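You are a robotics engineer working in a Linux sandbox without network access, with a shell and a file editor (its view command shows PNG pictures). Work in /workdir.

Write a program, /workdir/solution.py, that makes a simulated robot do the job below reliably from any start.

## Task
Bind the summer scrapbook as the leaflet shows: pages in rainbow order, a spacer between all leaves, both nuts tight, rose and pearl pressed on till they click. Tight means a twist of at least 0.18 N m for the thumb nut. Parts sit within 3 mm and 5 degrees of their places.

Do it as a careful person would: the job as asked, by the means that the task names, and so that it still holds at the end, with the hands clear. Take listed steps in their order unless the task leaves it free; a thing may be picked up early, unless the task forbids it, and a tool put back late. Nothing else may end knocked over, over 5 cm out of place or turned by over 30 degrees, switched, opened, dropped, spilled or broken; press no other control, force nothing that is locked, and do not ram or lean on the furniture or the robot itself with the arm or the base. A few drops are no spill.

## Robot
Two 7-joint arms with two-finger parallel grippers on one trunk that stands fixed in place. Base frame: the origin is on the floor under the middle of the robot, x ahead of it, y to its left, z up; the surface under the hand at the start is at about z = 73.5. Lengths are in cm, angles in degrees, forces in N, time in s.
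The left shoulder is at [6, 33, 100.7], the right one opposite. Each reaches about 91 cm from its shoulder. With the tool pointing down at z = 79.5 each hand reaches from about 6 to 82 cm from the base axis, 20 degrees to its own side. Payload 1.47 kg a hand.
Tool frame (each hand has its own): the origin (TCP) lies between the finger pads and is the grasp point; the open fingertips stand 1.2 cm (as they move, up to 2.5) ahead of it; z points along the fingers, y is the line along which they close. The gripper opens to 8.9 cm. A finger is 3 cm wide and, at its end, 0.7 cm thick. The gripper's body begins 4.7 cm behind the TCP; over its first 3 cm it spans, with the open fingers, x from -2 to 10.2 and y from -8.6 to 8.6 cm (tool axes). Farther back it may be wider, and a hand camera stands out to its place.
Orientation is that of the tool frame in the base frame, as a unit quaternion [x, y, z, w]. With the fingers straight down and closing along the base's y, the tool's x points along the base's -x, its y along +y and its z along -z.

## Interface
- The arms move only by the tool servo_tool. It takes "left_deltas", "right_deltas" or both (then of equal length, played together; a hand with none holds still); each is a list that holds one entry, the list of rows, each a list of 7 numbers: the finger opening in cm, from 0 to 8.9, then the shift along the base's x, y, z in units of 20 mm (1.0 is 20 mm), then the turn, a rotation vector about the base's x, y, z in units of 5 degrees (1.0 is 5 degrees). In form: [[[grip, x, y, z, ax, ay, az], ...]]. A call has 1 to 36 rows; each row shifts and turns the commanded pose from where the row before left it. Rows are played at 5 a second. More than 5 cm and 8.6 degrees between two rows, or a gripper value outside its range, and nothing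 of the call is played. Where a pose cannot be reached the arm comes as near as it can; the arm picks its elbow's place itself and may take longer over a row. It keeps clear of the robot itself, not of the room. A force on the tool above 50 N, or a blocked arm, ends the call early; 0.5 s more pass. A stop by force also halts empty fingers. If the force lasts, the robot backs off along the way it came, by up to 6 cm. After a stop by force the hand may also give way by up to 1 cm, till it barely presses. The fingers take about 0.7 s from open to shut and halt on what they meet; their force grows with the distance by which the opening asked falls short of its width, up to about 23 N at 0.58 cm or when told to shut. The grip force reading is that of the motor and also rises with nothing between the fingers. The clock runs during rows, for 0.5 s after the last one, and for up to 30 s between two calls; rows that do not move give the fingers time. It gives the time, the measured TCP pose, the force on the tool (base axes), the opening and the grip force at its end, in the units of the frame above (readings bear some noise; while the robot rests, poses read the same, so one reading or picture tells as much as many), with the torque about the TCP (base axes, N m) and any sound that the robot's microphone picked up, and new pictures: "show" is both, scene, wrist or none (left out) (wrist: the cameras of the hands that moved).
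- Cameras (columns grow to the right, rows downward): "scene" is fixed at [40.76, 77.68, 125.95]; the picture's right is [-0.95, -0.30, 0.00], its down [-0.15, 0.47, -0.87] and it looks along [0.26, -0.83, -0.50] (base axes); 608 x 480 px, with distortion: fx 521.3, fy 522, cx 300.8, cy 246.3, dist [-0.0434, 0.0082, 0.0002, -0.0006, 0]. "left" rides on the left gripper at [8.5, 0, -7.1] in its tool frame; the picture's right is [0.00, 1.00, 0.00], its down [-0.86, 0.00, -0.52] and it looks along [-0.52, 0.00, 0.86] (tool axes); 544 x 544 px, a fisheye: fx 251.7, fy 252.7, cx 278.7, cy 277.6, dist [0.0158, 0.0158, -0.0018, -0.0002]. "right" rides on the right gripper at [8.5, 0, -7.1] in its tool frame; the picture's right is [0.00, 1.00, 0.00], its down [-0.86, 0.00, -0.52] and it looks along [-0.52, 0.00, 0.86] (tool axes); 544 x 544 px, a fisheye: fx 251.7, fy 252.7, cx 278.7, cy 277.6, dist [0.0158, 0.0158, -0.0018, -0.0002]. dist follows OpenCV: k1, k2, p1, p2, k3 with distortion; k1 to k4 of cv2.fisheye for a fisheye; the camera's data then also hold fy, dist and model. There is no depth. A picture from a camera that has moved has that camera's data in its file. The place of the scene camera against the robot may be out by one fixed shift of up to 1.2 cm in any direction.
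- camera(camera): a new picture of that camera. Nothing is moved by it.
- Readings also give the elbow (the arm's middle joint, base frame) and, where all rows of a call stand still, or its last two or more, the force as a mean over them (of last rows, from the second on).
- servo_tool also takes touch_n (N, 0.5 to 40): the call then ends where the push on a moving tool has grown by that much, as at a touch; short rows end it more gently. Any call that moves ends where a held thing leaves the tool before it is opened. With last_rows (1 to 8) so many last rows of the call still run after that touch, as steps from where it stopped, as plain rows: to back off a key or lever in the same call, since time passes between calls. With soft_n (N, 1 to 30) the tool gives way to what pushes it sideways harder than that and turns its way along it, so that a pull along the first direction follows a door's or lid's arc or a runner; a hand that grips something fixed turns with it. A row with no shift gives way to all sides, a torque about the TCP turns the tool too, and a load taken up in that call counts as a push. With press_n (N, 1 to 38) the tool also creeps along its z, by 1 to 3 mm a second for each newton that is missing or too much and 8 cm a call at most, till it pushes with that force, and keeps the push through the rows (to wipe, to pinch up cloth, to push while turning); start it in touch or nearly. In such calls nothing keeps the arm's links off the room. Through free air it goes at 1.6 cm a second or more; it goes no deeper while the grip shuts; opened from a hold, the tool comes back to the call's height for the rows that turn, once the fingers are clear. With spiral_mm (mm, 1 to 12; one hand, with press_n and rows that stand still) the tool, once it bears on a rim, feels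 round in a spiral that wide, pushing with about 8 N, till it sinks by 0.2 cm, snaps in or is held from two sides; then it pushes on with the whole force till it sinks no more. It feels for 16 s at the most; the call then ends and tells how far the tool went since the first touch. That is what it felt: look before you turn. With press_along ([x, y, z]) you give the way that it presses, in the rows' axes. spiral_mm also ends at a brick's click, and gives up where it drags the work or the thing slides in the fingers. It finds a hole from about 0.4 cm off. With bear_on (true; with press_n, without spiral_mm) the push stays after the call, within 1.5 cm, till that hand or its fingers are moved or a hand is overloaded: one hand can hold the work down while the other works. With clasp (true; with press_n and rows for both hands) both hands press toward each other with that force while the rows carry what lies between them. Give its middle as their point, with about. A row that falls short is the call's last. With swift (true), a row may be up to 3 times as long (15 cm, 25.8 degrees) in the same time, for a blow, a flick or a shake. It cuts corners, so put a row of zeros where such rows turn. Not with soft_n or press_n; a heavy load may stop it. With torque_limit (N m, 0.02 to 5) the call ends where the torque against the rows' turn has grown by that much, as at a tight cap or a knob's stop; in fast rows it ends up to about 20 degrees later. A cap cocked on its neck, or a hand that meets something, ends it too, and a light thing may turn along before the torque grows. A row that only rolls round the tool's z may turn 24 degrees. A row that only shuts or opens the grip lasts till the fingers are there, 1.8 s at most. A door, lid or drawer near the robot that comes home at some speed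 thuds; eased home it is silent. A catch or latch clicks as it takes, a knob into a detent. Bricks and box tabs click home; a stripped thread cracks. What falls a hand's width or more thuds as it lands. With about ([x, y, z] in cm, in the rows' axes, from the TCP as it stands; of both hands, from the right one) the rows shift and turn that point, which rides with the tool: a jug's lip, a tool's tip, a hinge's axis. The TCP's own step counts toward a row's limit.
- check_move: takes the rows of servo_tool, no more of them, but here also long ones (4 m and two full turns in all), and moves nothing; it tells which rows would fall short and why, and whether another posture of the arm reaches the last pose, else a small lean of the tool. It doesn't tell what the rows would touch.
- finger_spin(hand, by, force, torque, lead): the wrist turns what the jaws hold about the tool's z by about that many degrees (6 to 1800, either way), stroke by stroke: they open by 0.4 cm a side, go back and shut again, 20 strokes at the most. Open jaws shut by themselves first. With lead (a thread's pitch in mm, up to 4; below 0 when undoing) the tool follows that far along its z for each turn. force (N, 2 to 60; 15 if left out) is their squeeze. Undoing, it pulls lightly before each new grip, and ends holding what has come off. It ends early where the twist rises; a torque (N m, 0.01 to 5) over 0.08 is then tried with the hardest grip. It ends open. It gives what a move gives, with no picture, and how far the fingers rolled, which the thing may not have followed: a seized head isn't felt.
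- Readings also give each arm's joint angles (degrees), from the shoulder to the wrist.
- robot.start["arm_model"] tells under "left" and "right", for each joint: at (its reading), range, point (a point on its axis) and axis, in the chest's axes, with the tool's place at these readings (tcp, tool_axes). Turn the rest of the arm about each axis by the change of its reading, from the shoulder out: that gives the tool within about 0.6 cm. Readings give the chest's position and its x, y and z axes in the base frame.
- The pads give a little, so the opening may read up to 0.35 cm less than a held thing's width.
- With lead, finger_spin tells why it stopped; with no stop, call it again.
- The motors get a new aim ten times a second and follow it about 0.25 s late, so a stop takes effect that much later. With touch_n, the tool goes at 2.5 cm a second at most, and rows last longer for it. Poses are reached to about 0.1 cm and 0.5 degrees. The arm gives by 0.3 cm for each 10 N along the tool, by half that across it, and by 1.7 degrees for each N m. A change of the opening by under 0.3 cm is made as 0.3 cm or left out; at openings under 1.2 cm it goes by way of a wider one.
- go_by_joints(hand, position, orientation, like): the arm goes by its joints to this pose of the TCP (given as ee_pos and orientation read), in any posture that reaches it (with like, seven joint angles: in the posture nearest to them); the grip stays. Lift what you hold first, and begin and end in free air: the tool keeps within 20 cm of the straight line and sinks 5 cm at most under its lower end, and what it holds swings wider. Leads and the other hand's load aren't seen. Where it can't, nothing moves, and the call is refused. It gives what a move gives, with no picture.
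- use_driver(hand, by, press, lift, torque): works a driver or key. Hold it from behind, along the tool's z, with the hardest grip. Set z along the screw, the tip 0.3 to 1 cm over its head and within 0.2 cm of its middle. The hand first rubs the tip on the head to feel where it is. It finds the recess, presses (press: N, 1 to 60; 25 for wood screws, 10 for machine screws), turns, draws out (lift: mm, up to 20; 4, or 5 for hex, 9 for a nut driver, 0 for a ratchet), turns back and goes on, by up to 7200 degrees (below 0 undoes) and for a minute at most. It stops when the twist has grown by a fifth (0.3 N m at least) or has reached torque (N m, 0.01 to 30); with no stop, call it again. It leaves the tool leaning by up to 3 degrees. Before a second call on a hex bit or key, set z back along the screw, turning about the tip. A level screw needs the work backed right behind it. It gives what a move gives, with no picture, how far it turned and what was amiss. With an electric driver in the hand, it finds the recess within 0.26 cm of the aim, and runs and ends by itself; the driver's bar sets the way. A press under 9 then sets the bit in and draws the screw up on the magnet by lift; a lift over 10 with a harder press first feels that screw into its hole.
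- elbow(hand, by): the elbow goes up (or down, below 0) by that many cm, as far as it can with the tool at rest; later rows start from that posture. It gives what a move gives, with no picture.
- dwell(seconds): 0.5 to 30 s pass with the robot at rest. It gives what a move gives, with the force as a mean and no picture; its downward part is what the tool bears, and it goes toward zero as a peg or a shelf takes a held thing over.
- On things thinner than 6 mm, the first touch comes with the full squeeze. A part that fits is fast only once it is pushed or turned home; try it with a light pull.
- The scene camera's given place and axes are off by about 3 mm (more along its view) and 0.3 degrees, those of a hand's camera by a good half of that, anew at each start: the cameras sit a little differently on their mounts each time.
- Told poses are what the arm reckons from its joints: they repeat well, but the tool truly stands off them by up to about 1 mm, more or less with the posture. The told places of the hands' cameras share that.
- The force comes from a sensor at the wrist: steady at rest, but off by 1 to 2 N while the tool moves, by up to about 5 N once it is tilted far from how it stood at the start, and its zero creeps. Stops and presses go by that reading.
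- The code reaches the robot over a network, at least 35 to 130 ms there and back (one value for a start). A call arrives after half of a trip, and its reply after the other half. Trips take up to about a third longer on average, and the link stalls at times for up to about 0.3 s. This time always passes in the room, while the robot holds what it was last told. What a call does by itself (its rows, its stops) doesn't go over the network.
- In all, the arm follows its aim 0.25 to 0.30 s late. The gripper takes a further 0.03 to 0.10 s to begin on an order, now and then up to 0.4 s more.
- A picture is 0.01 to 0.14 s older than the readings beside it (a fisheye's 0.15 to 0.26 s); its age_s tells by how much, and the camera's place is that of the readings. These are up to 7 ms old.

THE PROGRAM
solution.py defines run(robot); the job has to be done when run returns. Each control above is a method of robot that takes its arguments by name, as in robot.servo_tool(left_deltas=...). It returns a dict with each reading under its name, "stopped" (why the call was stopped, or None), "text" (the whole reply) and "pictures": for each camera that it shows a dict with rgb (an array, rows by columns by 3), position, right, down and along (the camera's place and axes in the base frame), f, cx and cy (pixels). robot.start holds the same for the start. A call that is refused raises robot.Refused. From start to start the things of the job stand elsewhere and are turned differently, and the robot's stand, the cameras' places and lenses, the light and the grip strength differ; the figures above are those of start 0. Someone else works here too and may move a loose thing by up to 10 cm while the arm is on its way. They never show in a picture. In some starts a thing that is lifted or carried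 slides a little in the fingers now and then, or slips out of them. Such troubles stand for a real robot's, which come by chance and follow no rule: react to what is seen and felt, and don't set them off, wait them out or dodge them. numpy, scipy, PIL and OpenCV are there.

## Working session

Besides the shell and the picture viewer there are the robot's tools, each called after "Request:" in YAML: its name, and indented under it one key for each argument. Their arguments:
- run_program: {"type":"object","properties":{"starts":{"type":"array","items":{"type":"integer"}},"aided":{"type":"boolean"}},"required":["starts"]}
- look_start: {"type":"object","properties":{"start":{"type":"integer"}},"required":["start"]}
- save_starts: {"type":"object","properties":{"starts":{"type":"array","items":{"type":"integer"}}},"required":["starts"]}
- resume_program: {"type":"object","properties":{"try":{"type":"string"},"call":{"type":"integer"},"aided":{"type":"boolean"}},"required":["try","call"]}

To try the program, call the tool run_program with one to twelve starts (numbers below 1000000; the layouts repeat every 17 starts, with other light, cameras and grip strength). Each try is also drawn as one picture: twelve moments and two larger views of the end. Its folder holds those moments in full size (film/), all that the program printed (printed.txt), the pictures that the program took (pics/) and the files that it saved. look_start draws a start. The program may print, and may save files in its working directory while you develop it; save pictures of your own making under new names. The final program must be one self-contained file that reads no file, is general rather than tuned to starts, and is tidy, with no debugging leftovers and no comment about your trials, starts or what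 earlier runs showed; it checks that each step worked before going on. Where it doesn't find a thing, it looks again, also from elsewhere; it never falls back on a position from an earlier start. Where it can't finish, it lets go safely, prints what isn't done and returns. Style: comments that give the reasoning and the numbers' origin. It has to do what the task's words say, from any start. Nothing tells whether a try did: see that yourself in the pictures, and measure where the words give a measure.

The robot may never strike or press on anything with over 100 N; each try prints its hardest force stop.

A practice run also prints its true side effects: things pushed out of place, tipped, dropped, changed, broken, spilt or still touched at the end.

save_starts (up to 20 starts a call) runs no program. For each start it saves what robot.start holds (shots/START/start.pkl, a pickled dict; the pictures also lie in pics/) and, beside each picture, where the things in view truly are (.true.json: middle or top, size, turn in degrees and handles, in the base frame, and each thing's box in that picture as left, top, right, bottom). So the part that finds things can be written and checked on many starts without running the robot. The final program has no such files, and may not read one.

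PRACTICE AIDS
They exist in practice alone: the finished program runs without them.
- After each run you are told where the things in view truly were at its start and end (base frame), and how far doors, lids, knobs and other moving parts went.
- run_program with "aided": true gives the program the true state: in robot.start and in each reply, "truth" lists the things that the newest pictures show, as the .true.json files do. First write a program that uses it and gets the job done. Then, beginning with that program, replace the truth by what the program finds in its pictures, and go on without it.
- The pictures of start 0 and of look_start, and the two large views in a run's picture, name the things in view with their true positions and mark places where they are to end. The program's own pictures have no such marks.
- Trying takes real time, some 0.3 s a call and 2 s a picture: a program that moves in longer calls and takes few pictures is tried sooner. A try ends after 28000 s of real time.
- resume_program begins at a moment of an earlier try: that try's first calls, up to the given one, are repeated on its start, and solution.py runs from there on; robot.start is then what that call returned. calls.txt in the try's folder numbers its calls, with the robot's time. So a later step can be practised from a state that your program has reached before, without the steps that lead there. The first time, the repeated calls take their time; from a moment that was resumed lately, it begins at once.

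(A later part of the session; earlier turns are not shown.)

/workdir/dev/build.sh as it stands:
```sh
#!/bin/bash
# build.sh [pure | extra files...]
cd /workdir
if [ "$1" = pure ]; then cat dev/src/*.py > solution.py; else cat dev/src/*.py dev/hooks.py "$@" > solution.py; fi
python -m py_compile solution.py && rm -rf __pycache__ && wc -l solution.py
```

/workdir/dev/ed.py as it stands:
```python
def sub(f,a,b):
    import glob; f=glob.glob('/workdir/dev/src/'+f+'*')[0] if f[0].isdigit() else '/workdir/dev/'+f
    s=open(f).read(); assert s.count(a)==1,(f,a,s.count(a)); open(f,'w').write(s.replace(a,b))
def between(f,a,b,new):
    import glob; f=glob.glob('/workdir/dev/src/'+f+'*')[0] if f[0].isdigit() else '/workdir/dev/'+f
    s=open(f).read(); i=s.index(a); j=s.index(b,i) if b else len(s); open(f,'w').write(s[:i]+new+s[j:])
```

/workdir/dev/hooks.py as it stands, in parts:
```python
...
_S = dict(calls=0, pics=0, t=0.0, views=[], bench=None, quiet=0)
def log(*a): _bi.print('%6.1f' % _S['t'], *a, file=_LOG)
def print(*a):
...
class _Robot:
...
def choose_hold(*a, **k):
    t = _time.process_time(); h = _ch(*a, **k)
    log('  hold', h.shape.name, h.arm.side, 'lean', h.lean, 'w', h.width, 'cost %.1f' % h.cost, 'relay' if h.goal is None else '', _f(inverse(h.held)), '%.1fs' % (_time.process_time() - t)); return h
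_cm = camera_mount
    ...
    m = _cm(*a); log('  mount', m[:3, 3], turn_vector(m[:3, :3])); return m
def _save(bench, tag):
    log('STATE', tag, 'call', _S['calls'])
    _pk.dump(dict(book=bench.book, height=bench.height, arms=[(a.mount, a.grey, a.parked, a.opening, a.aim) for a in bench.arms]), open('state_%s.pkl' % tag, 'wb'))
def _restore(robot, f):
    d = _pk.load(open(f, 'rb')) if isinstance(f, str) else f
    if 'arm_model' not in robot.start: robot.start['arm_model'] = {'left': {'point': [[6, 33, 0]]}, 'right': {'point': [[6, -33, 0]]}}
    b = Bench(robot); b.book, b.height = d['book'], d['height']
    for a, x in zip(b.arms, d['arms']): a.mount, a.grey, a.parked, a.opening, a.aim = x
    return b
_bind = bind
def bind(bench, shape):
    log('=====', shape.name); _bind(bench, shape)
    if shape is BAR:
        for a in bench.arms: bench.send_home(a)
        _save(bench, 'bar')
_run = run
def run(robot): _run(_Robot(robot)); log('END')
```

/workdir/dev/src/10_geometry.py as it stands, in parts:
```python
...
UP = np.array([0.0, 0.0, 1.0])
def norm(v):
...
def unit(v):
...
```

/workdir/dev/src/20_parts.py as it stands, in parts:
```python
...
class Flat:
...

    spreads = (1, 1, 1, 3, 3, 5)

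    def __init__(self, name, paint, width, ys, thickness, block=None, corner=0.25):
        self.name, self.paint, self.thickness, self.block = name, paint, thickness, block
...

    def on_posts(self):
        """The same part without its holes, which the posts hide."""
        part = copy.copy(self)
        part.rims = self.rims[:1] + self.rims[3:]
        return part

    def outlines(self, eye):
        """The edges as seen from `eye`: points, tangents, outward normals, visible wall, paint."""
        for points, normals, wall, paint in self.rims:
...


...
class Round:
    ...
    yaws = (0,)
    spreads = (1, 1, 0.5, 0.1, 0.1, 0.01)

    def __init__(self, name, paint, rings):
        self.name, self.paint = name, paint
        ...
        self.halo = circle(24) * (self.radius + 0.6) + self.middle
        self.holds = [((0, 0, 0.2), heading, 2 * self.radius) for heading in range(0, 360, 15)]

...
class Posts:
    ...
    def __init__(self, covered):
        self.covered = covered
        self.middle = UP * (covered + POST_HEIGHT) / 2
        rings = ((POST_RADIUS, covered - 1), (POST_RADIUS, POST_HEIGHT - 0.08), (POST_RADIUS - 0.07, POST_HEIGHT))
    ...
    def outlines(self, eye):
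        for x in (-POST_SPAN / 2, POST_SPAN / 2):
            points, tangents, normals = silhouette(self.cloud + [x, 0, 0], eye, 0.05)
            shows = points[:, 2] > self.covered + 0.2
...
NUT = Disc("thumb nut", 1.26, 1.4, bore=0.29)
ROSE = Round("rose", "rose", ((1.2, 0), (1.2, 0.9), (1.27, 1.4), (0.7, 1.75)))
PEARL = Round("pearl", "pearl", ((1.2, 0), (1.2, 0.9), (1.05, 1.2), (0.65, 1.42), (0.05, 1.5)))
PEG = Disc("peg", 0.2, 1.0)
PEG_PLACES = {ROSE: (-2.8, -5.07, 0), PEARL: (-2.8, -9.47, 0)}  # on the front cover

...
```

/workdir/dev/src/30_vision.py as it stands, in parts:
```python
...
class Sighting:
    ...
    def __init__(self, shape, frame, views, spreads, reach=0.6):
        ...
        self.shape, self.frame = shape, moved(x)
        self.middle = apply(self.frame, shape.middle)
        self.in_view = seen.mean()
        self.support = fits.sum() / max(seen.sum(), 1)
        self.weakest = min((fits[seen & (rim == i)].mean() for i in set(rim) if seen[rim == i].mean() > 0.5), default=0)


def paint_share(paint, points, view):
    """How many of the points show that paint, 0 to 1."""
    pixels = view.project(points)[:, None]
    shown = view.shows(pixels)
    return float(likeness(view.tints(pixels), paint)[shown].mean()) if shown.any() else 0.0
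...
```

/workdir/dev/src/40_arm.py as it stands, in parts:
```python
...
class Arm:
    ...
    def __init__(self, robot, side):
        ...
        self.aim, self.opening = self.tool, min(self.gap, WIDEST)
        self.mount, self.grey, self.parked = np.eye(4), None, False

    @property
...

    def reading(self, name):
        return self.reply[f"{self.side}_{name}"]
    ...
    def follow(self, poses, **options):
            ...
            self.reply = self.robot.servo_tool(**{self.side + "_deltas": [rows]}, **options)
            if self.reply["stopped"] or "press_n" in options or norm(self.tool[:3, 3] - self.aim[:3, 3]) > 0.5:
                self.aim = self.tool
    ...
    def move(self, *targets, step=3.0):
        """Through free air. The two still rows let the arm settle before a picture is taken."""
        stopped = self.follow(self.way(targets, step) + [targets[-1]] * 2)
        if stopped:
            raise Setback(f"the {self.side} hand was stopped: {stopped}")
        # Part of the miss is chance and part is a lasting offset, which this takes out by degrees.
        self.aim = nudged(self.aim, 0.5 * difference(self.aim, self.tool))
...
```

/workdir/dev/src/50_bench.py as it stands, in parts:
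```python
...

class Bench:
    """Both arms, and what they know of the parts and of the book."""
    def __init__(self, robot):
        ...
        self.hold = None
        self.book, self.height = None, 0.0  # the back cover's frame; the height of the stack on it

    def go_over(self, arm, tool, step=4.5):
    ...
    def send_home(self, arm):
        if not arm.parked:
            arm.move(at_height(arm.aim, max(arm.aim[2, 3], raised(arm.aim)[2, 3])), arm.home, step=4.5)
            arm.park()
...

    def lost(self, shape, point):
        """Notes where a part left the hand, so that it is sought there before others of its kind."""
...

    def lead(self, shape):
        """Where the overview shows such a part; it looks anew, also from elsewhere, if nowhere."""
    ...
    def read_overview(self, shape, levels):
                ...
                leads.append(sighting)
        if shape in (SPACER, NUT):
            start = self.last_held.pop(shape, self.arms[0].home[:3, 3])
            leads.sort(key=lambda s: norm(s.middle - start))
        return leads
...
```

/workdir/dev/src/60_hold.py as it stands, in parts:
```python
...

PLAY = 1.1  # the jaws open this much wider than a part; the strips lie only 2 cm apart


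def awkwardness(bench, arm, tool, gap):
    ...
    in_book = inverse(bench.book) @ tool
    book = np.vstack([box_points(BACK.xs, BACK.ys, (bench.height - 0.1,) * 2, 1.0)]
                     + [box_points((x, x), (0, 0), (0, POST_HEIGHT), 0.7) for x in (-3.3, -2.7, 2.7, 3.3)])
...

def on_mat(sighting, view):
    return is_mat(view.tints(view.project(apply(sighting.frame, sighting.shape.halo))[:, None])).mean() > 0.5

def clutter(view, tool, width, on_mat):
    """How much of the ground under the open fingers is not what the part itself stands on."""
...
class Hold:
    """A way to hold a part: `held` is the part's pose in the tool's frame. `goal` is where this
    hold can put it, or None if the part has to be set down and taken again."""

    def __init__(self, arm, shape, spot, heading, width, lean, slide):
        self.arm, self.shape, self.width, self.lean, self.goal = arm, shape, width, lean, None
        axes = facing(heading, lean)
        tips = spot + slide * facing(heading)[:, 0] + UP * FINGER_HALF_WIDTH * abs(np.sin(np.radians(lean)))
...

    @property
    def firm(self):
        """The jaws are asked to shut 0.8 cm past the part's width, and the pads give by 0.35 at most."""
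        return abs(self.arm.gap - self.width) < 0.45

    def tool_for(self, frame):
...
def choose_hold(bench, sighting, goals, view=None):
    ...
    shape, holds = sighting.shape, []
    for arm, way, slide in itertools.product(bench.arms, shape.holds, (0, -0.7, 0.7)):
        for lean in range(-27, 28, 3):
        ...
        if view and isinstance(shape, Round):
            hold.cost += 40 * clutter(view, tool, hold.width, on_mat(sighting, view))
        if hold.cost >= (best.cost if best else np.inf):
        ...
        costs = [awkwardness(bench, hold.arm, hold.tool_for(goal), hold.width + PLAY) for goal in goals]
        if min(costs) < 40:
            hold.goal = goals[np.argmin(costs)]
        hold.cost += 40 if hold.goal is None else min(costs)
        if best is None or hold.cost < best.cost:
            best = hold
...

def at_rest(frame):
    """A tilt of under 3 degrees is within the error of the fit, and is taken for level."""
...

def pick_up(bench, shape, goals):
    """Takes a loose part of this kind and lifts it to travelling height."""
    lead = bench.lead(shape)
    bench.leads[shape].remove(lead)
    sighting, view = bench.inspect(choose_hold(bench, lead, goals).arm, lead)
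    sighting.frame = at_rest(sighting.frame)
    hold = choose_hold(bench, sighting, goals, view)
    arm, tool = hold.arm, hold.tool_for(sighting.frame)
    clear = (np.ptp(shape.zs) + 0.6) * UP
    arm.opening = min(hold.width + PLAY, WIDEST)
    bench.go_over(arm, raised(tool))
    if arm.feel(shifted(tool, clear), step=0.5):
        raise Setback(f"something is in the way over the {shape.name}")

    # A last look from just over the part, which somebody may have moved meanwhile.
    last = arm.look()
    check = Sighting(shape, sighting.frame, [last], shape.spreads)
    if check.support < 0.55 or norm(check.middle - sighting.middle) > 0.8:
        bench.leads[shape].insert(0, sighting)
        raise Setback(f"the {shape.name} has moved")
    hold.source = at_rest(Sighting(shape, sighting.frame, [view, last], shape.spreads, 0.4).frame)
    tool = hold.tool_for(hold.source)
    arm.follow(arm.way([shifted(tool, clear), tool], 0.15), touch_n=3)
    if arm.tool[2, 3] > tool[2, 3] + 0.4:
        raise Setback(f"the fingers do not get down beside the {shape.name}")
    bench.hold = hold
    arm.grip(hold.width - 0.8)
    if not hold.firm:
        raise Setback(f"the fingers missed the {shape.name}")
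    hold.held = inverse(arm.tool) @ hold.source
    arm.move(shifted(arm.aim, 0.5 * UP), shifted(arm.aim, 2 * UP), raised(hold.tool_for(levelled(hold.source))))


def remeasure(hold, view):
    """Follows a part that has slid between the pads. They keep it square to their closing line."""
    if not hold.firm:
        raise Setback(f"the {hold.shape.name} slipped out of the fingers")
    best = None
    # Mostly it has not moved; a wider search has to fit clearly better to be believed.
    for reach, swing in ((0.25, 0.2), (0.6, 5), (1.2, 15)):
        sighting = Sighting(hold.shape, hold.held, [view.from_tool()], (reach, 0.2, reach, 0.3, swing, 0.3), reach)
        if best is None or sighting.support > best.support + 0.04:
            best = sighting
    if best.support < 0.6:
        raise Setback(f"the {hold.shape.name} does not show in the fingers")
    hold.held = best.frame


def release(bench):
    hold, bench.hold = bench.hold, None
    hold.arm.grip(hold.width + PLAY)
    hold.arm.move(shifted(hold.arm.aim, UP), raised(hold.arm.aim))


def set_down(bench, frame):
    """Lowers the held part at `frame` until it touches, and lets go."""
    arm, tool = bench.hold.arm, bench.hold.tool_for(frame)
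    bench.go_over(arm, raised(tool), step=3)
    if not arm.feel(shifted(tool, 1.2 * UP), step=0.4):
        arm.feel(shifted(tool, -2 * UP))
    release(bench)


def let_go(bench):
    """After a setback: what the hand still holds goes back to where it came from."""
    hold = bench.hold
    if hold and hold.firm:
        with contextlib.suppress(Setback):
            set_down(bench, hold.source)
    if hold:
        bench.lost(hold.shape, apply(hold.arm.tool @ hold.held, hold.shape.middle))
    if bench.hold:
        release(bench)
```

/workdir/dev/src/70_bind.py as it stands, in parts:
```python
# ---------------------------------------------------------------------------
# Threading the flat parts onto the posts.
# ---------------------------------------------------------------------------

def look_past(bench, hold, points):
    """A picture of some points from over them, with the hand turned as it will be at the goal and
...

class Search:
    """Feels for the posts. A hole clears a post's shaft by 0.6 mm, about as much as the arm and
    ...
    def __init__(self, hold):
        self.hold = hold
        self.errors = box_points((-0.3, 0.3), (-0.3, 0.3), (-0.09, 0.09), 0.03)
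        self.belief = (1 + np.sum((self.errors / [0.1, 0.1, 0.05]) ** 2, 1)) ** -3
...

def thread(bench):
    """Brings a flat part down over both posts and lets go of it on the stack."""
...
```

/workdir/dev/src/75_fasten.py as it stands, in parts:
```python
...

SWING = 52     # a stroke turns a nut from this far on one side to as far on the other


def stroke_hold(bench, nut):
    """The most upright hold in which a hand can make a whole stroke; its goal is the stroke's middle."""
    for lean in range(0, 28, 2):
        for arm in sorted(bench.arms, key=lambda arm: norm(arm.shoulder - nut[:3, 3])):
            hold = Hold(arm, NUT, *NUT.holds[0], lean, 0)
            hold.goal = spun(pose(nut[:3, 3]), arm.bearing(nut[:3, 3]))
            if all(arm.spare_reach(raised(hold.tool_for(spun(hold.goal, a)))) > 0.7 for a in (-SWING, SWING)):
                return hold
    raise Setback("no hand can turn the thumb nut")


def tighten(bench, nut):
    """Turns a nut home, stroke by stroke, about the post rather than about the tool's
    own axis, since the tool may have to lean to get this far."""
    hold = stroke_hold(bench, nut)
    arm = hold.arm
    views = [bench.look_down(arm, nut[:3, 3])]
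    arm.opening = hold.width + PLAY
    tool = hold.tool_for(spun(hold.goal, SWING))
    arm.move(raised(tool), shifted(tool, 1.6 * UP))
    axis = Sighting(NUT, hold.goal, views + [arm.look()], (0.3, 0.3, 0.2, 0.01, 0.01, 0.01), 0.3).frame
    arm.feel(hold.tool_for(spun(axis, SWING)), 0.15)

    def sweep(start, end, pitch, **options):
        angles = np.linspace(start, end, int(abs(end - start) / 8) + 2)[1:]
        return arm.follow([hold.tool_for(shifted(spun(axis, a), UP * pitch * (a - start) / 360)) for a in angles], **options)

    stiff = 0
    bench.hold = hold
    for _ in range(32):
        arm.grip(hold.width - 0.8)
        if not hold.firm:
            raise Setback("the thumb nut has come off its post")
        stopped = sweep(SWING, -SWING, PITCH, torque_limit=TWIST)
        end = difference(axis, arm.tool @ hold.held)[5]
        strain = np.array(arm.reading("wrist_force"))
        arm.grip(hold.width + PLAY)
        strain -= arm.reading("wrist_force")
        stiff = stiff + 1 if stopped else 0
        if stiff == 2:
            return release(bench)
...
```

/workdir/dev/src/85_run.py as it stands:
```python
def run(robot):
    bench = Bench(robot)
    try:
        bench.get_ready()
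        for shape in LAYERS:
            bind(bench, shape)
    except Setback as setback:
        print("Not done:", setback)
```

```bash
cd /workdir/dev; cp -r src src_bak1; python - <<'EOF'
from ed import *
# ---- parts
sub('20','((1.2, 0), (1.2, 0.9), (1.27, 1.4), (0.7, 1.75))','((1.16, 0), (1.16, 0.7), (1.26, 1.15), (0.7, 1.55))')
sub('20','((1.2, 0), (1.2, 0.9), (1.05, 1.2), (0.65, 1.42), (0.05, 1.5))','((1.17, 0), (1.17, 0.9), (1.0, 1.25), (0.6, 1.48), (0.05, 1.58))')
sub('20','''    spreads = (1, 1, 1, 3, 3, 5)
''','''    spreads = (1, 1, 1, 3, 3, 5)
    slides = (0, -0.7, 0.7)  # the pads are wide enough to hold it this far off their middle
''')
sub('20','''    spreads = (1, 1, 0.5, 0.1, 0.1, 0.01)
''','''    spreads = (1, 1, 0.5, 0.1, 0.1, 0.01)
    slides = (0,)
''')
sub('20','((0, 0, 0.2), heading','((0, 0, 0.25), heading')
sub('20','''        self.covered = covered
''','''        self.covered, self.xs = covered, (-POST_SPAN / 2, POST_SPAN / 2)
''')
sub('20','''        for x in (-POST_SPAN / 2, POST_SPAN / 2):
            points, tangents''','''        for x in self.xs:
            points, tangents''')
sub('20','''    def outlines(self, eye):
        points, tangents, normals = silhouette(self.cloud, eye, 0.12)''','''    def on_posts(self):
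        return self

    def outlines(self, eye):
        points, tangents, normals = silhouette(self.cloud, eye, 0.12)''')
between('20','PEG_PLACES',None,'''

class Seat:
    """Where a part belongs, in the back cover's frame, and how it may be turned there. The part
    meets the ends of its posts or its peg `entry` over that place and is safely on them at `safe`.
    The landmark, at its own place, is what shows best where they stand."""

    def __init__(self, shape, place, turns, entry, safe, landmark, landmark_place):
        self.shape, self.place, self.turns, self.entry, self.safe = shape, pose(place), turns, entry, safe
        self.landmark, self.landmark_place = landmark, pose(landmark_place)


def leaflet_order():
    """The seats in the order of the leaflet's pictures, from the back cover up."""
    height, any_turn = 0.0, range(0, 360, 15)
    for shape in [part for leaf in PAGES + [FRONT] for part in (SPACER, leaf)] + [BAR]:
        entry = POST_HEIGHT - height
        yield Seat(shape, (0, 0, height + shape.thickness), (0,) if shape.block else (0, 180),
                   entry, max(entry - THREAD_LENGTH - 0.4, 0.2), Posts(height), (0, 0, 0))
        height += shape.thickness
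    # A nut takes the thread with 0.35 cm of the post inside it.
    for x in (POST_SPAN / 2, -POST_SPAN / 2):
        yield Seat(NUT, (x, 0, POST_HEIGHT - 0.35), any_turn, 0.45, 0.05, BAR.on_posts(), (0, 0, height))
    # The rose goes on the front cover's peg next to the spine, the pearl on the outer one.
    for shape, y in ((ROSE, -5.07), (PEARL, -9.42)):
        place = (-2.8, y, height - BAR.thickness)
        yield Seat(shape, place, any_turn, PEG.zs[1] + 0.3, 0.6, PEG, place)


''')
# ---- arm
sub('40','''        self.mount, self.grey, self.parked = np.eye(4), None, False
''','''        self.mount, self.grey, self.parked, self.clicks = np.eye(4), None, False, 0
''')
sub('40','''    def reading(''','''    @property
    def force(self):
        return np.array(self.reading("wrist_force"))

    def reading(''')
sub('40','''            if self.reply["stopped"] or "press_n"''','''            self.clicks += any(sound in str(self.reply.get("heard")) for sound in ("snap", "click"))
            if self.reply["stopped"] or "press_n"''')
between('40','        stopped = self.follow(self.way(targets, step) +','        # Part of the miss','''        # After a hard press the first move falls short, so what is missing is made up.
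        for goals in (targets, targets[-1:]):
            stopped = self.follow(self.way(goals, step) + [goals[-1]] * 2)
            if stopped:
                raise Setback(f"the {self.side} hand was stopped: {stopped}")
            if norm(self.tool[:3, 3] - goals[-1][:3, 3]) < 0.5:
                break
''')
# ---- bench
sub('50','''        self.book, self.height = None, 0.0  # the back cover's frame; the height of the stack on it
''','''        self.book, self.filled = None, []  # the back cover's frame; the seats that have their parts

    @property
    def height(self):
        """Of the stack on the back cover."""
        return sum(seat.shape.thickness for seat in self.filled if isinstance(seat.shape, Flat))

    @property
    def clicks(self):
        return sum(arm.clicks for arm in self.arms)
''')
# ---- hold
sub('60','(bench.height - 0.1,) * 2','(bench.height - 0.6,) * 2')
sub('60','shape.holds, (0, -0.7, 0.7))','shape.holds, shape.slides)')
sub('60','''`goal` is where this
    hold can put it, or None if the part has to be set down and taken again."""''','''`source` and `goal`
    are where the part comes from and where this hold can put it."""''')
sub('60','''        self.arm, self.shape, self.width, self.lean, self.goal = arm, shape, width, lean, None
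''','''        self.arm, self.shape, self.width, self.lean = arm, shape, width, lean
        self.source, self.goal, self.measured = None, None, False
''')
between('60','        if min(costs) < 40:','        if best is None or','''        hold.goal, hold.cost = goals[np.argmin(costs)], hold.cost + min(costs)
''')
sub('60','        if best is None or hold.cost < best.cost:','        if hold.cost < (best.cost if best else np.inf):')
between('60','def on_mat','def clutter','''def mat_share(sighting, view):
    """How much of the ground round a part is mat. A round part that leans on the mat's edge has
    about 0.4, one that stands beside it 0.27 at most, and one that stands on it over 0.5."""
    return is_mat(view.tints(view.project(apply(sighting.frame, sighting.shape.halo))[:, None])).mean()


''')
sub('60','on_mat(sighting, view))','mat_share(sighting, view) > 0.27)')
between('60','def at_rest','def pick_up','''def at_rest(sighting, view):
    """The part's pose, rid of what is likelier an error of the fit: a tilt of under 3 degrees, or
    for a round part, whose height shows only in its size, a height just off the ground's."""
    frame = levelled(sighting.frame) if tilt_of(sighting.frame) < 3 else sighting.frame
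    drop = (MAT_Z if mat_share(sighting, view) > 0.27 else TABLE_Z) - frame[2, 3]
    if isinstance(sighting.shape, Round) and drop > -1.2:
        ray = sighting.middle - view.camera[:3, 3]
        return shifted(frame, ray * drop / ray[2])
    return frame


''')
between('60','def pick_up','def remeasure','''def pick_up(bench, shape, goals):
    """Takes a loose part of this kind and lifts it to travelling height."""
    lead = bench.lead(shape)
    bench.leads[shape].remove(lead)
    sighting, view = bench.inspect(choose_hold(bench, lead, goals).arm, lead)
    sighting.frame = at_rest(sighting, view)
    hold = choose_hold(bench, sighting, goals, view)
    arm, tool = hold.arm, hold.tool_for(sighting.frame)
    clear = (np.ptp(shape.zs) + 0.6) * sighting.frame[:3, 2]
    arm.opening = min(hold.width + PLAY, WIDEST)
    bench.go_over(arm, above(shifted(tool, clear)))
    if arm.feel(shifted(tool, clear), step=0.5):
        raise Setback(f"something is in the way over the {shape.name}")

    # A last look from just over the part, which somebody may have moved meanwhile.
    last = arm.look()
    check = Sighting(shape, sighting.frame, [last], shape.spreads)
    if check.support < 0.55 or norm(check.middle - sighting.middle) > 0.8:
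        bench.leads[shape].insert(0, sighting)
        raise Setback(f"the {shape.name} has moved")
    hold.source = sighting.frame
    if isinstance(shape, Flat):
        hold.source = at_rest(Sighting(shape, sighting.frame, [view, last], shape.spreads, 0.4), view)
    tool = hold.tool_for(hold.source)
    arm.follow(arm.way([shifted(tool, clear), tool], 0.15), touch_n=3)
    if arm.tool[2, 3] > tool[2, 3] + 0.4:
        raise Setback(f"the fingers do not get down beside the {shape.name}")
    bench.hold = hold
    arm.grip(hold.width - SQUEEZE)
    if not hold.firm:
        raise Setback(f"the fingers missed the {shape.name}")
    hold.held = inverse(arm.tool) @ hold.source
    hold.held[1, 3] -= apply(hold.held, hold.spot)[1]  # the jaws have centred it
    arm.move(shifted(arm.aim, 0.5 * UP), shifted(arm.aim, 2 * UP), raised(hold.tool_for(levelled(hold.source))))
    if isinstance(shape, Round) and 0.2 < mat_share(sighting, view) < 0.6:
        set_down(bench, pose(free_spot(view, sighting.middle, arm), hold.source[:3, :3]))
        raise Setback(f"the {shape.name} may have leaned on the mat's edge and was stood upright")


def free_spot(view, point, arm):
    """A bare place on the mat, with room for the fingers, a little nearer to the arm than `point`."""
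    top = TopView(view, point, 14, MAT_Z)
    bare = cv2.medianBlur((is_mat(top.tints) & top.shown).astype(np.uint8), 3)
    room = cv2.distanceTransform(np.pad(bare, 1), cv2.DIST_L2, 3)[1:-1, 1:-1] * top.cell
    wish = point + 5 * unit(arm.shoulder - point)
    score = np.minimum(room, 3.7) - 0.05 * np.linalg.norm(top.points - wish, axis=-1)
    return top.points.reshape(-1, 3)[score.argmax()]


''')
between('60','def remeasure',None,'''def remeasure(hold, view):
    """Follows a part that has slid between the pads. They keep it square to their closing line."""
    if not hold.firm:
        raise Setback(f"the {hold.shape.name} slipped out of the fingers")
    # Mostly it has not moved; a wider search has to fit clearly better to be believed.
    refine = 0.25 if isinstance(hold.shape, Flat) and not hold.measured else 0.002
    best = None
    for spread, swing, reach in ((refine, 0.2, 0.25), (0.3, 1, 0.3), (0.6, 5, 0.6), (1.2, 15, 1.2)):
        spreads = (spread, min(spread, 0.2), spread, min(spread, 0.3), swing, min(spread, 0.3))
        sighting = Sighting(hold.shape, hold.held, [view.from_tool()], spreads, reach)
        if best is None or sighting.support > best.support + 0.1:
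            best = sighting
    if best.support < 0.5:
        raise Setback(f"the {hold.shape.name} does not show in the fingers")
    hold.held, hold.measured = best.frame, True


def release(bench):
    """Opens only a little, for the parts on the cover stand close together."""
    hold, bench.hold = bench.hold, None
    hold.arm.grip(hold.width + 0.6)
    bench.last_held[hold.shape] = apply(hold.arm.tool @ hold.held, hold.shape.middle)
    hold.arm.move(shifted(hold.arm.aim, UP), above(shifted(hold.arm.aim, UP)))


def set_down(bench, frame):
    """Lowers the held part at `frame` until it touches, and lets go."""
    arm, tool = bench.hold.arm, bench.hold.tool_for(frame)
    bench.go_over(arm, raised(tool), step=3)
    if not arm.feel(shifted(tool, 1.2 * UP), step=0.4):
        arm.feel(shifted(tool, -2 * UP))
    release(bench)


def let_go(bench):
    """After a setback: what the hand still carries goes back to where it came from."""
    if bench.hold and bench.hold.firm and bench.hold.source is not None:
        with contextlib.suppress(Setback):
            set_down(bench, bench.hold.source)
    if bench.hold:
        release(bench)


''')
sub('60','''        self.arm, self.shape, self.width, self.lean = arm, shape, width, lean
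''','''        self.arm, self.shape, self.spot, self.width, self.lean = arm, shape, spot, width, lean
''')
sub('60','''PLAY = 1.1  # the jaws open this much wider than a part; the strips lie only 2 cm apart
''','''PLAY = 1.1     # the jaws open this much wider than a part; the strips lie only 2 cm apart
SQUEEZE = 0.8  # and are asked to shut this far past its width, which gives their full force
''')
sub('60','"""The jaws are asked to shut 0.8 cm past the part\'s width, and the pads give by 0.35 at most."""','"""Whether the part keeps the jaws apart; the pads give by 0.35 cm at most."""')
sub('30','''        self.middle = apply(self.frame, shape.middle)
''','')
sub('30','''default=0)

''','''default=0)

    @property
    def middle(self):
        return apply(self.frame, self.shape.middle)

''')
sub('50','''class Bench:''','''def above(tool):
    """The same pose, no lower than at travelling height."""
    return max(tool, raised(tool), key=lambda frame: frame[2, 3])


class Bench:''')
sub('50','arm.move(at_height(arm.aim, max(arm.aim[2, 3], raised(arm.aim)[2, 3])), arm.home, step=4.5)','arm.move(above(arm.aim), arm.home, step=4.5)')
between('50','    def lost','    def lead','')
sub('50','''        if shape in (SPACER, NUT):
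            start = self.last_held.pop(shape, self.arms[0].home[:3, 3])''','''        if shape in (SPACER, NUT):
            # One that got lost on the way is fetched before the others, as it may lie on the book.
            start = self.last_held.get(shape, self.arms[0].home[:3, 3])''')
between('70','def look_past','class Search','''def look_past(bench, hold, points, aside):
    """A picture of some points from over them, with the hand turned as it will be at the goal and
    drawn back until they show past what it holds. The arm's and the camera's errors then cancel."""
    tool = raised(hold.tool_for(hold.goal))
    ahead = unit(tool[:3, 0] * [1, 1, 0])
    across = np.cross(UP, ahead)
    corners = apply(tool @ hold.held, box_points(hold.shape.xs, hold.shape.ys, hold.shape.zs, 20))
    eye = apply(tool, CAMERA_PLACE)
    back = min((points @ ahead).min() - (corners @ ahead).max() - 1.5, (points.mean(0) - eye) @ ahead)
    sideways = (points.mean(0) - aside * bench.book[:3, 1] - eye) @ across
    bench.go_over(hold.arm, bench.within_reach(hold.arm, shifted(tool, back * ahead + sideways * across)), step=3)
    return hold.arm.look()


def sight_goal(bench, hold, seat):
    """Measures the seat's landmark, for the book has play in its brackets, and moves the goal with it."""
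    frame = bench.book @ seat.landmark_place
    # From a little to one side the posts show their shafts, not just their ends.
    aside = 3.5 if isinstance(seat.landmark, Posts) else 0.0
    view = look_past(bench, hold, apply(frame, [[x, 0, 0] for x in seat.landmark.xs]), aside)
    remeasure(hold, view)
    found = Sighting(seat.landmark, frame, [view], (0.5, 0.5, 0.01, 0.01, 0.01, 0.5), 0.5 if seat.landmark is PEG else 0.3)
    if found.support < 0.5:
        raise Setback("the book is not where it was")
    change = found.frame @ inverse(frame)
    hold.goal, bench.book = change @ hold.goal, change @ bench.book


''')
sub('70','# Threading the flat parts onto the posts.','# Putting a part on its posts or its peg.')
sub('70','''        self.errors = box_points((-0.3, 0.3), (-0.3, 0.3), (-0.09, 0.09), 0.03)''','''        skew = 0.09 if isinstance(hold.shape, Flat) else 0.0
        self.errors = box_points((-0.3, 0.3), (-0.3, 0.3), (-skew, skew), 0.03)''')
between('70','def thread',None,'''def thread(bench, seat):
    """Brings the held part down over its posts or its peg and lets go of it there."""
    hold, arm = bench.hold, bench.hold.arm
    for _ in range(3):
        sight_goal(bench, hold, seat)
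        search = Search(hold)
        arm.move(raised(search.tool_at(0)), search.tool_at(seat.entry + 0.8))
        remeasure(hold, arm.look())
        free = arm.force
        for _ in range(10):
            arm.move(search.tool_at(min(search.rise(), seat.entry + 0.35)))
            if not arm.feel(search.tool_at(seat.safe)) or search.rise() < seat.safe + 0.1:
                return lower(bench, search)
            # The rounded ends of the posts let a hole in from farther off than their shafts do.
            search.touched(0.15 if search.rise() > seat.entry - THREAD_LENGTH / 2 else 0.075)
            arm.move(shifted(arm.aim, 0.25 * UP))
            # A round part that pulls at the book, which weighs 4 N, has caught after all.
            if isinstance(hold.shape, Round) and arm.force[2] < free[2] - 1.2:
                return lower(bench, search)
    raise Setback(f"the {hold.shape.name} does not go on")


def lower(bench, search):
    """The rest of the way is straight down."""
    arm = bench.hold.arm
    start = shifted(arm.aim, -search.rise() * UP)
    for _ in range(3):
        if search.rise() > 0.7:
            arm.feel(shifted(start, 0.4 * UP), step=0.3)
    arm.feel(shifted(start, -0.15 * UP))
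    release(bench)


def find_seated(bench, seat):
    """The sighting of the part in its seat, or None if it is not there."""
    shape, frame = seat.shape.on_posts(), bench.book @ seat.place
    middle = apply(frame, shape.middle)
    view = bench.look_down(bench.arm_for(middle), middle)
    # Tight nuts squeeze the spacers, which lifts the leaves' fore edges; so heights are left a little free.
    sighting = Sighting(shape, frame, [view], (0.2, 0.2, 0.05, 0.2, 0.2, 1), 0.4)
    if min(sighting.support, sighting.weakest) > 0.5 and paint_share(shape.paint, apply(sighting.frame, shape.face), view) > 0.2:
        return sighting
    return None


def put_on(bench, seat):
    """Fetches a part and puts it in its seat, and tries again if it is not seen there afterwards."""
    for _ in range(8):
        try:
            pick_up(bench, seat.shape, [spun(bench.book @ seat.place, angle) for angle in seat.turns])
            thread(bench, seat)
        except Setback as setback:
            print(setback)
            let_go(bench)
        if seat.shape in bench.last_held:
            if find_seated(bench, seat):
                del bench.last_held[seat.shape]
                return bench.filled.append(seat)
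            bench.leads[seat.shape] = []
    raise Setback(f"the {seat.shape.name} could not be put in its place")


''')
between('75','def stroke_hold',None,'''def stroke_hold(bench, nut):
    """The most upright hold in which a hand can make a whole stroke; its goal is the stroke's middle."""
    for lean in range(0, 28, 2):
        for arm in sorted(bench.arms, key=lambda arm: arm.parked):
            hold = Hold(arm, NUT, *NUT.holds[0], lean, 0)
            hold.goal = spun(pose(nut), arm.bearing(nut))
            if all(arm.spare_reach(raised(hold.tool_for(spun(hold.goal, a)))) > 0.7 for a in (-SWING, SWING)):
                return hold
    raise Setback("no hand can turn the thumb nut")


def straddle_nut(bench, seat):
    """Puts the open fingers round a nut that sits on its post, turned back for a stroke."""
    hold = stroke_hold(bench, (bench.book @ seat.place)[:3, 3])
    arm, tool = hold.arm, hold.tool_for(spun(hold.goal, SWING))
    view = bench.look_down(arm, hold.goal[:3, 3])
    arm.opening = hold.width + PLAY
    arm.move(raised(tool), shifted(tool, 1.6 * UP))
    nut = Sighting(NUT, hold.goal, [view, arm.look()], (0.3, 0.3, 0.3, 0.01, 0.01, 0.01))
    if nut.support < 0.5:
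        raise Setback("the thumb nut is not on its post")
    hold.goal, bench.hold = nut.frame, hold
    if arm.feel(hold.tool_for(spun(hold.goal, SWING)), 0.15) and (arm.tool @ hold.held)[2, 3] > hold.goal[2, 3] + 0.3:
        raise Setback("the fingers do not get down beside the thumb nut")


def sweep(hold, start, end, pitch, **options):
    """Turns the tool about the post, not about its own axis, since it may have to lean to reach."""
    angles = np.linspace(start, end, int(abs(end - start) / 8) + 2)[1:]
    frames = [shifted(spun(hold.goal, angle), UP * pitch * (angle - start) / 360) for angle in angles]
    return hold.arm.follow([hold.tool_for(frame) for frame in frames], **options)


def turn_home(bench):
    """Stroke by stroke, until three in a row end on the twist asked for. It takes about six turns."""
    hold, arm, stiff = bench.hold, bench.hold.arm, 0
    for _ in range(30):
        arm.grip(hold.width - SQUEEZE)
        if not hold.firm:
            raise Setback("the thumb nut is not between the fingers")
        stopped = sweep(hold, SWING, -SWING, PITCH, torque_limit=TWIST)
        stiff = stiff + 1 if stopped and "torque" in stopped else 0
        if stiff == 3:
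            return release(bench)
        end, strain = difference(hold.goal, arm.tool @ hold.held)[5], arm.force
        arm.grip(hold.width + PLAY)
        # The force that goes as the fingers open tells how far off the post's axis they were.
        correction = np.clip(GIVE * (strain - arm.force), -0.05, 0.05)
        hold.goal = shifted(hold.goal, correction + UP * PITCH * (end - SWING) / 360)
        sweep(hold, end, SWING, 0)
    raise Setback("the thumb nut does not get tight")


def tighten(bench, seat):
    for _ in range(3):
        try:
            straddle_nut(bench, seat)
            return turn_home(bench)
        except Setback as setback:
            print(setback)
            let_go(bench)
    raise Setback("the thumb nut could not be tightened")


def press_home(bench, seat):
    """Presses an ornament that sits on its peg with the shut fingertips, ever harder until it clicks."""
    pressed = sum(isinstance(s.landmark, Disc) for s in bench.filled)
    if bench.clicks >= pressed:
        return
    ornament = find_seated(bench, seat)
    if ornament is None:
        raise Setback(f"the {seat.shape.name} is not on its peg")
    tool = pose(apply(ornament.frame, UP * (seat.shape.zs[1] + finger_reach(0))), facing(0))
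    arm = min(bench.arms, key=lambda arm: (arm.spare_reach(raised(tool)) < 1, arm.parked))
    arm.opening = 0
    bench.go_over(arm, raised(tool))
    free = arm.force
    arm.feel(shifted(tool, -UP))
    # Such fits are said to take up to 35 N. The arm yields sideways under the push, which is taken back.
    for force in (6, 12, 18, 24, 30, 34, 38, 38):
        if bench.clicks < pressed:
            arm.follow([shifted(arm.aim, GIVE * (arm.force - free) * [1, 1, 0])] * 12, press_n=force)
    arm.move(raised(arm.aim))
    if bench.clicks < pressed:
        raise Setback(f"the {seat.shape.name} did not click")


''')
sub('75','SWING = 52 ','GIVE = 0.015   # of the arm across the tool, in cm for each newton, as given\nSWING = 52 ')
open('src/85_run.py','w').write('''def run(robot):
    bench = Bench(robot)
    seats = list(leaflet_order())
    steps = [(put_on, seat) for seat in seats[:-2]] + [(tighten, seat) for seat in seats if seat.shape is NUT]
    steps += [(step, seat) for seat in seats[-2:] for step in (put_on, press_home)]
    try:
        bench.get_ready()
        work(bench, steps)
    except (Setback, robot.Refused) as setback:
        print("Not done:", setback)
    let_go(bench)
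    for arm in bench.arms:
        bench.send_home(arm)


def work(bench, steps):
    for step, seat in steps:
        step(bench, seat)
''')
# ---- hooks
between('hooks.py','def _save','_run = run','''def _save(bench, tag):
    log('STATE', tag, 'call', _S['calls'])
    _pk.dump(dict(book=bench.book, filled=len(bench.filled), clicks=[a.clicks for a in bench.arms], arms=[(a.mount, a.grey, a.parked, a.opening, a.aim) for a in bench.arms]), open('state_%s.pkl' % tag, 'wb'))
def _restore(robot, f):
    d = _pk.load(open(f, 'rb')) if isinstance(f, str) else f
    if 'left_ee_pos' not in robot.start: robot.start = robot.dwell(seconds=0.5)
    if 'arm_model' not in robot.start: robot.start['arm_model'] = {'left': {'point': [[6, 33, 0]]}, 'right': {'point': [[6, -33, 0]]}}
    b = Bench(robot); b.book, b.filled = d['book'], list(leaflet_order())[:d.get('filled', 15)]
    for a, x, c in zip(b.arms, d['arms'], d.get('clicks', (0, 0))): a.mount, a.grey, a.parked, a.opening, a.aim = x; a.clicks = c
    return b
def _steps():
    seats = list(leaflet_order())
    return [(put_on, s) for s in seats[:-2]] + [(tighten, s) for s in seats if s.shape is NUT] + [(f, s) for s in seats[-2:] for f in (put_on, press_home)]
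def _wrap(f):
    def g(bench, seat):
        _S['step'] = _S.get('step', -1) + 1
        _save(bench, str(_S['step'])); log('=====', _S['step'], f.__name__, seat.shape.name); return f(bench, seat)
    g.__name__ = f.__name__; return g
put_on, tighten, press_home = _wrap(put_on), _wrap(tighten), _wrap(press_home)
_touched = Search.touched
def _touched2(s, c): log('  TOUCH', s.hold.shape.name, s.offset(), c); _touched(s, c)
Search.touched = _touched2
_release = release
def release(bench):
    h = bench.hold; log('  RELEASE', h.shape.name, difference(h.goal, h.arm.tool @ h.held), h.arm.force); _release(bench)
''')
sub('hooks.py',"'relay' if h.goal is None else '', ","")
EOF
cat > x7.py <<'EOF'

def run(robot):
    robot=_Robot(robot); bench=_restore(robot,_ST); _S['step']=FIRST-1
    work(bench,_steps()[FIRST:LAST])
    for a in bench.arms: bench.send_home(a)
EOF
echo "FIRST,LAST=15,99" > rng.py; ./build.sh dev/st23.py dev/rng.py dev/x7.py
```

```text
1441 solution.py
```

Request:
resume_program:
  try: "013_start23"
  call: 362

```text
start 23: the program crashed; ended at 1341 s after 328 calls; force stops 1, the hardest at 50 N; side effects: none; picture: runs/024_start23/film.png
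truly, at the start (base frame, cm): spacer strip middle [67.5, 19.1, 75.5], turned -90.0 degrees; scrapbook page middle [53.5, 13.6, 75.7], turned -90.0 degrees; spacer strip middle [67.5, 15.5, 75.5], turned -90.0 degrees; scrapbook page middle [53.5, -35.4, 75.7], turned -90.0 degrees; spacer strip middle [67.5, 11.9, 75.5], turned -90.0 degrees; scrapbook page middle [53.5, -2.4, 75.7], turned -90.0 degrees; spacer strip middle [67.5, 8.3, 75.5], turned -90.0 degrees; scrapbook page middle [53.5, -51.4, 75.7], turned -90.0 degrees; spacer strip middle [67.5, -48.9, 75.5], turned -90.0 degrees; scrapbook page middle [53.0, -18.9, 75.7], turned -90.0 degrees; spacer strip middle [67.5, -52.5, 75.5], turned -90.0 degrees; scrapbook page middle [66.3, -2.4, 75.7], turned -90.0 degrees; spacer strip middle [67.5, -56.1, 75.5], turned -90.0 degrees; scrapbook front cover middle [66.3, -35.0, 75.9], turned -90.0 degrees; binding bar middle [67.5, -45.3, 75.4], turned -90.0 degrees; thumb nut middle [76.5, 11.5, 75.1], turned -90.0 degrees
truly, at the end (base frame, cm): scrapbook page middle [66.4, -18.9, 75.8], turned -90.0 degrees; scrapbook page middle [66.4, -18.8, 76.6], turned -89.0 degrees; scrapbook page middle [66.4, -18.8, 77.4], turned -90.0 degrees; scrapbook page middle [66.4, -18.8, 78.2], turned -90.0 degrees; scrapbook page middle [66.4, -18.8, 79.0], turned -90.0 degrees; scrapbook page middle [66.3, -18.8, 79.9], turned -90.0 degrees; scrapbook front cover middle [66.3, -18.4, 80.9], turned -90.0 degrees; binding bar middle [66.4, -12.9, 80.6], turned -90.0 degrees; thumb nut middle [63.4, -12.9, 81.5], turned -174.0 degrees; thumb nut middle [69.4, -12.9, 81.5], turned -139.0 degrees; rose stud middle [63.5, -17.9, 81.4], turned -162.0 degrees; pearl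 stud middle [64.9, -21.5, 81.5], turned -105.0 degrees; scrapbook back cover middle [66.4, -18.4, 78.2], turned -90.0 degrees; project board middle [63.5, -18.5, 74.4], turned -90.0 degrees; scrapbook leaflet middle [94.3, -13.1, 86.8], turned -81.0 degrees; blue shorts middle [64.7, 43.4, 76.7], its own corners (two of the hem, then the upper outer ends) [[60.2, 44.8, 73.6], [61.5, 32.1, 73.6], [72.4, 31.7, 74.1], [74.8, 44.7, 73.8]], the middle of its top edge [67.3, 35.7, 73.6], 19% lying open
694 the thumb nut has moved
1273 the pearl has moved
Traceback (most recent call last):
  File "solution.py", line 1440, in run
    work(bench,_steps()[FIRST:LAST])
    ~~~~^^^^^^^^^^^^^^^^^^^^^^^^^^^^
  File "solution.py", line 1341, in work
    step(bench, seat)
    ~~~~^^^^^^^^^^^^^
  File "solution.py", line 1423, in g
    _save(bench, str(_S['step'])); log('=====', _S['step'], f.__name__, seat.shape.name); return f(bench, seat)
                                                                                                 ~^^^^^^^^^^^^^
  File "solution.py", line 1321, in press_home
    raise Setback(f"the {seat.shape.name} did not click")
<run_path>.Setback: the pearl did not click
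```

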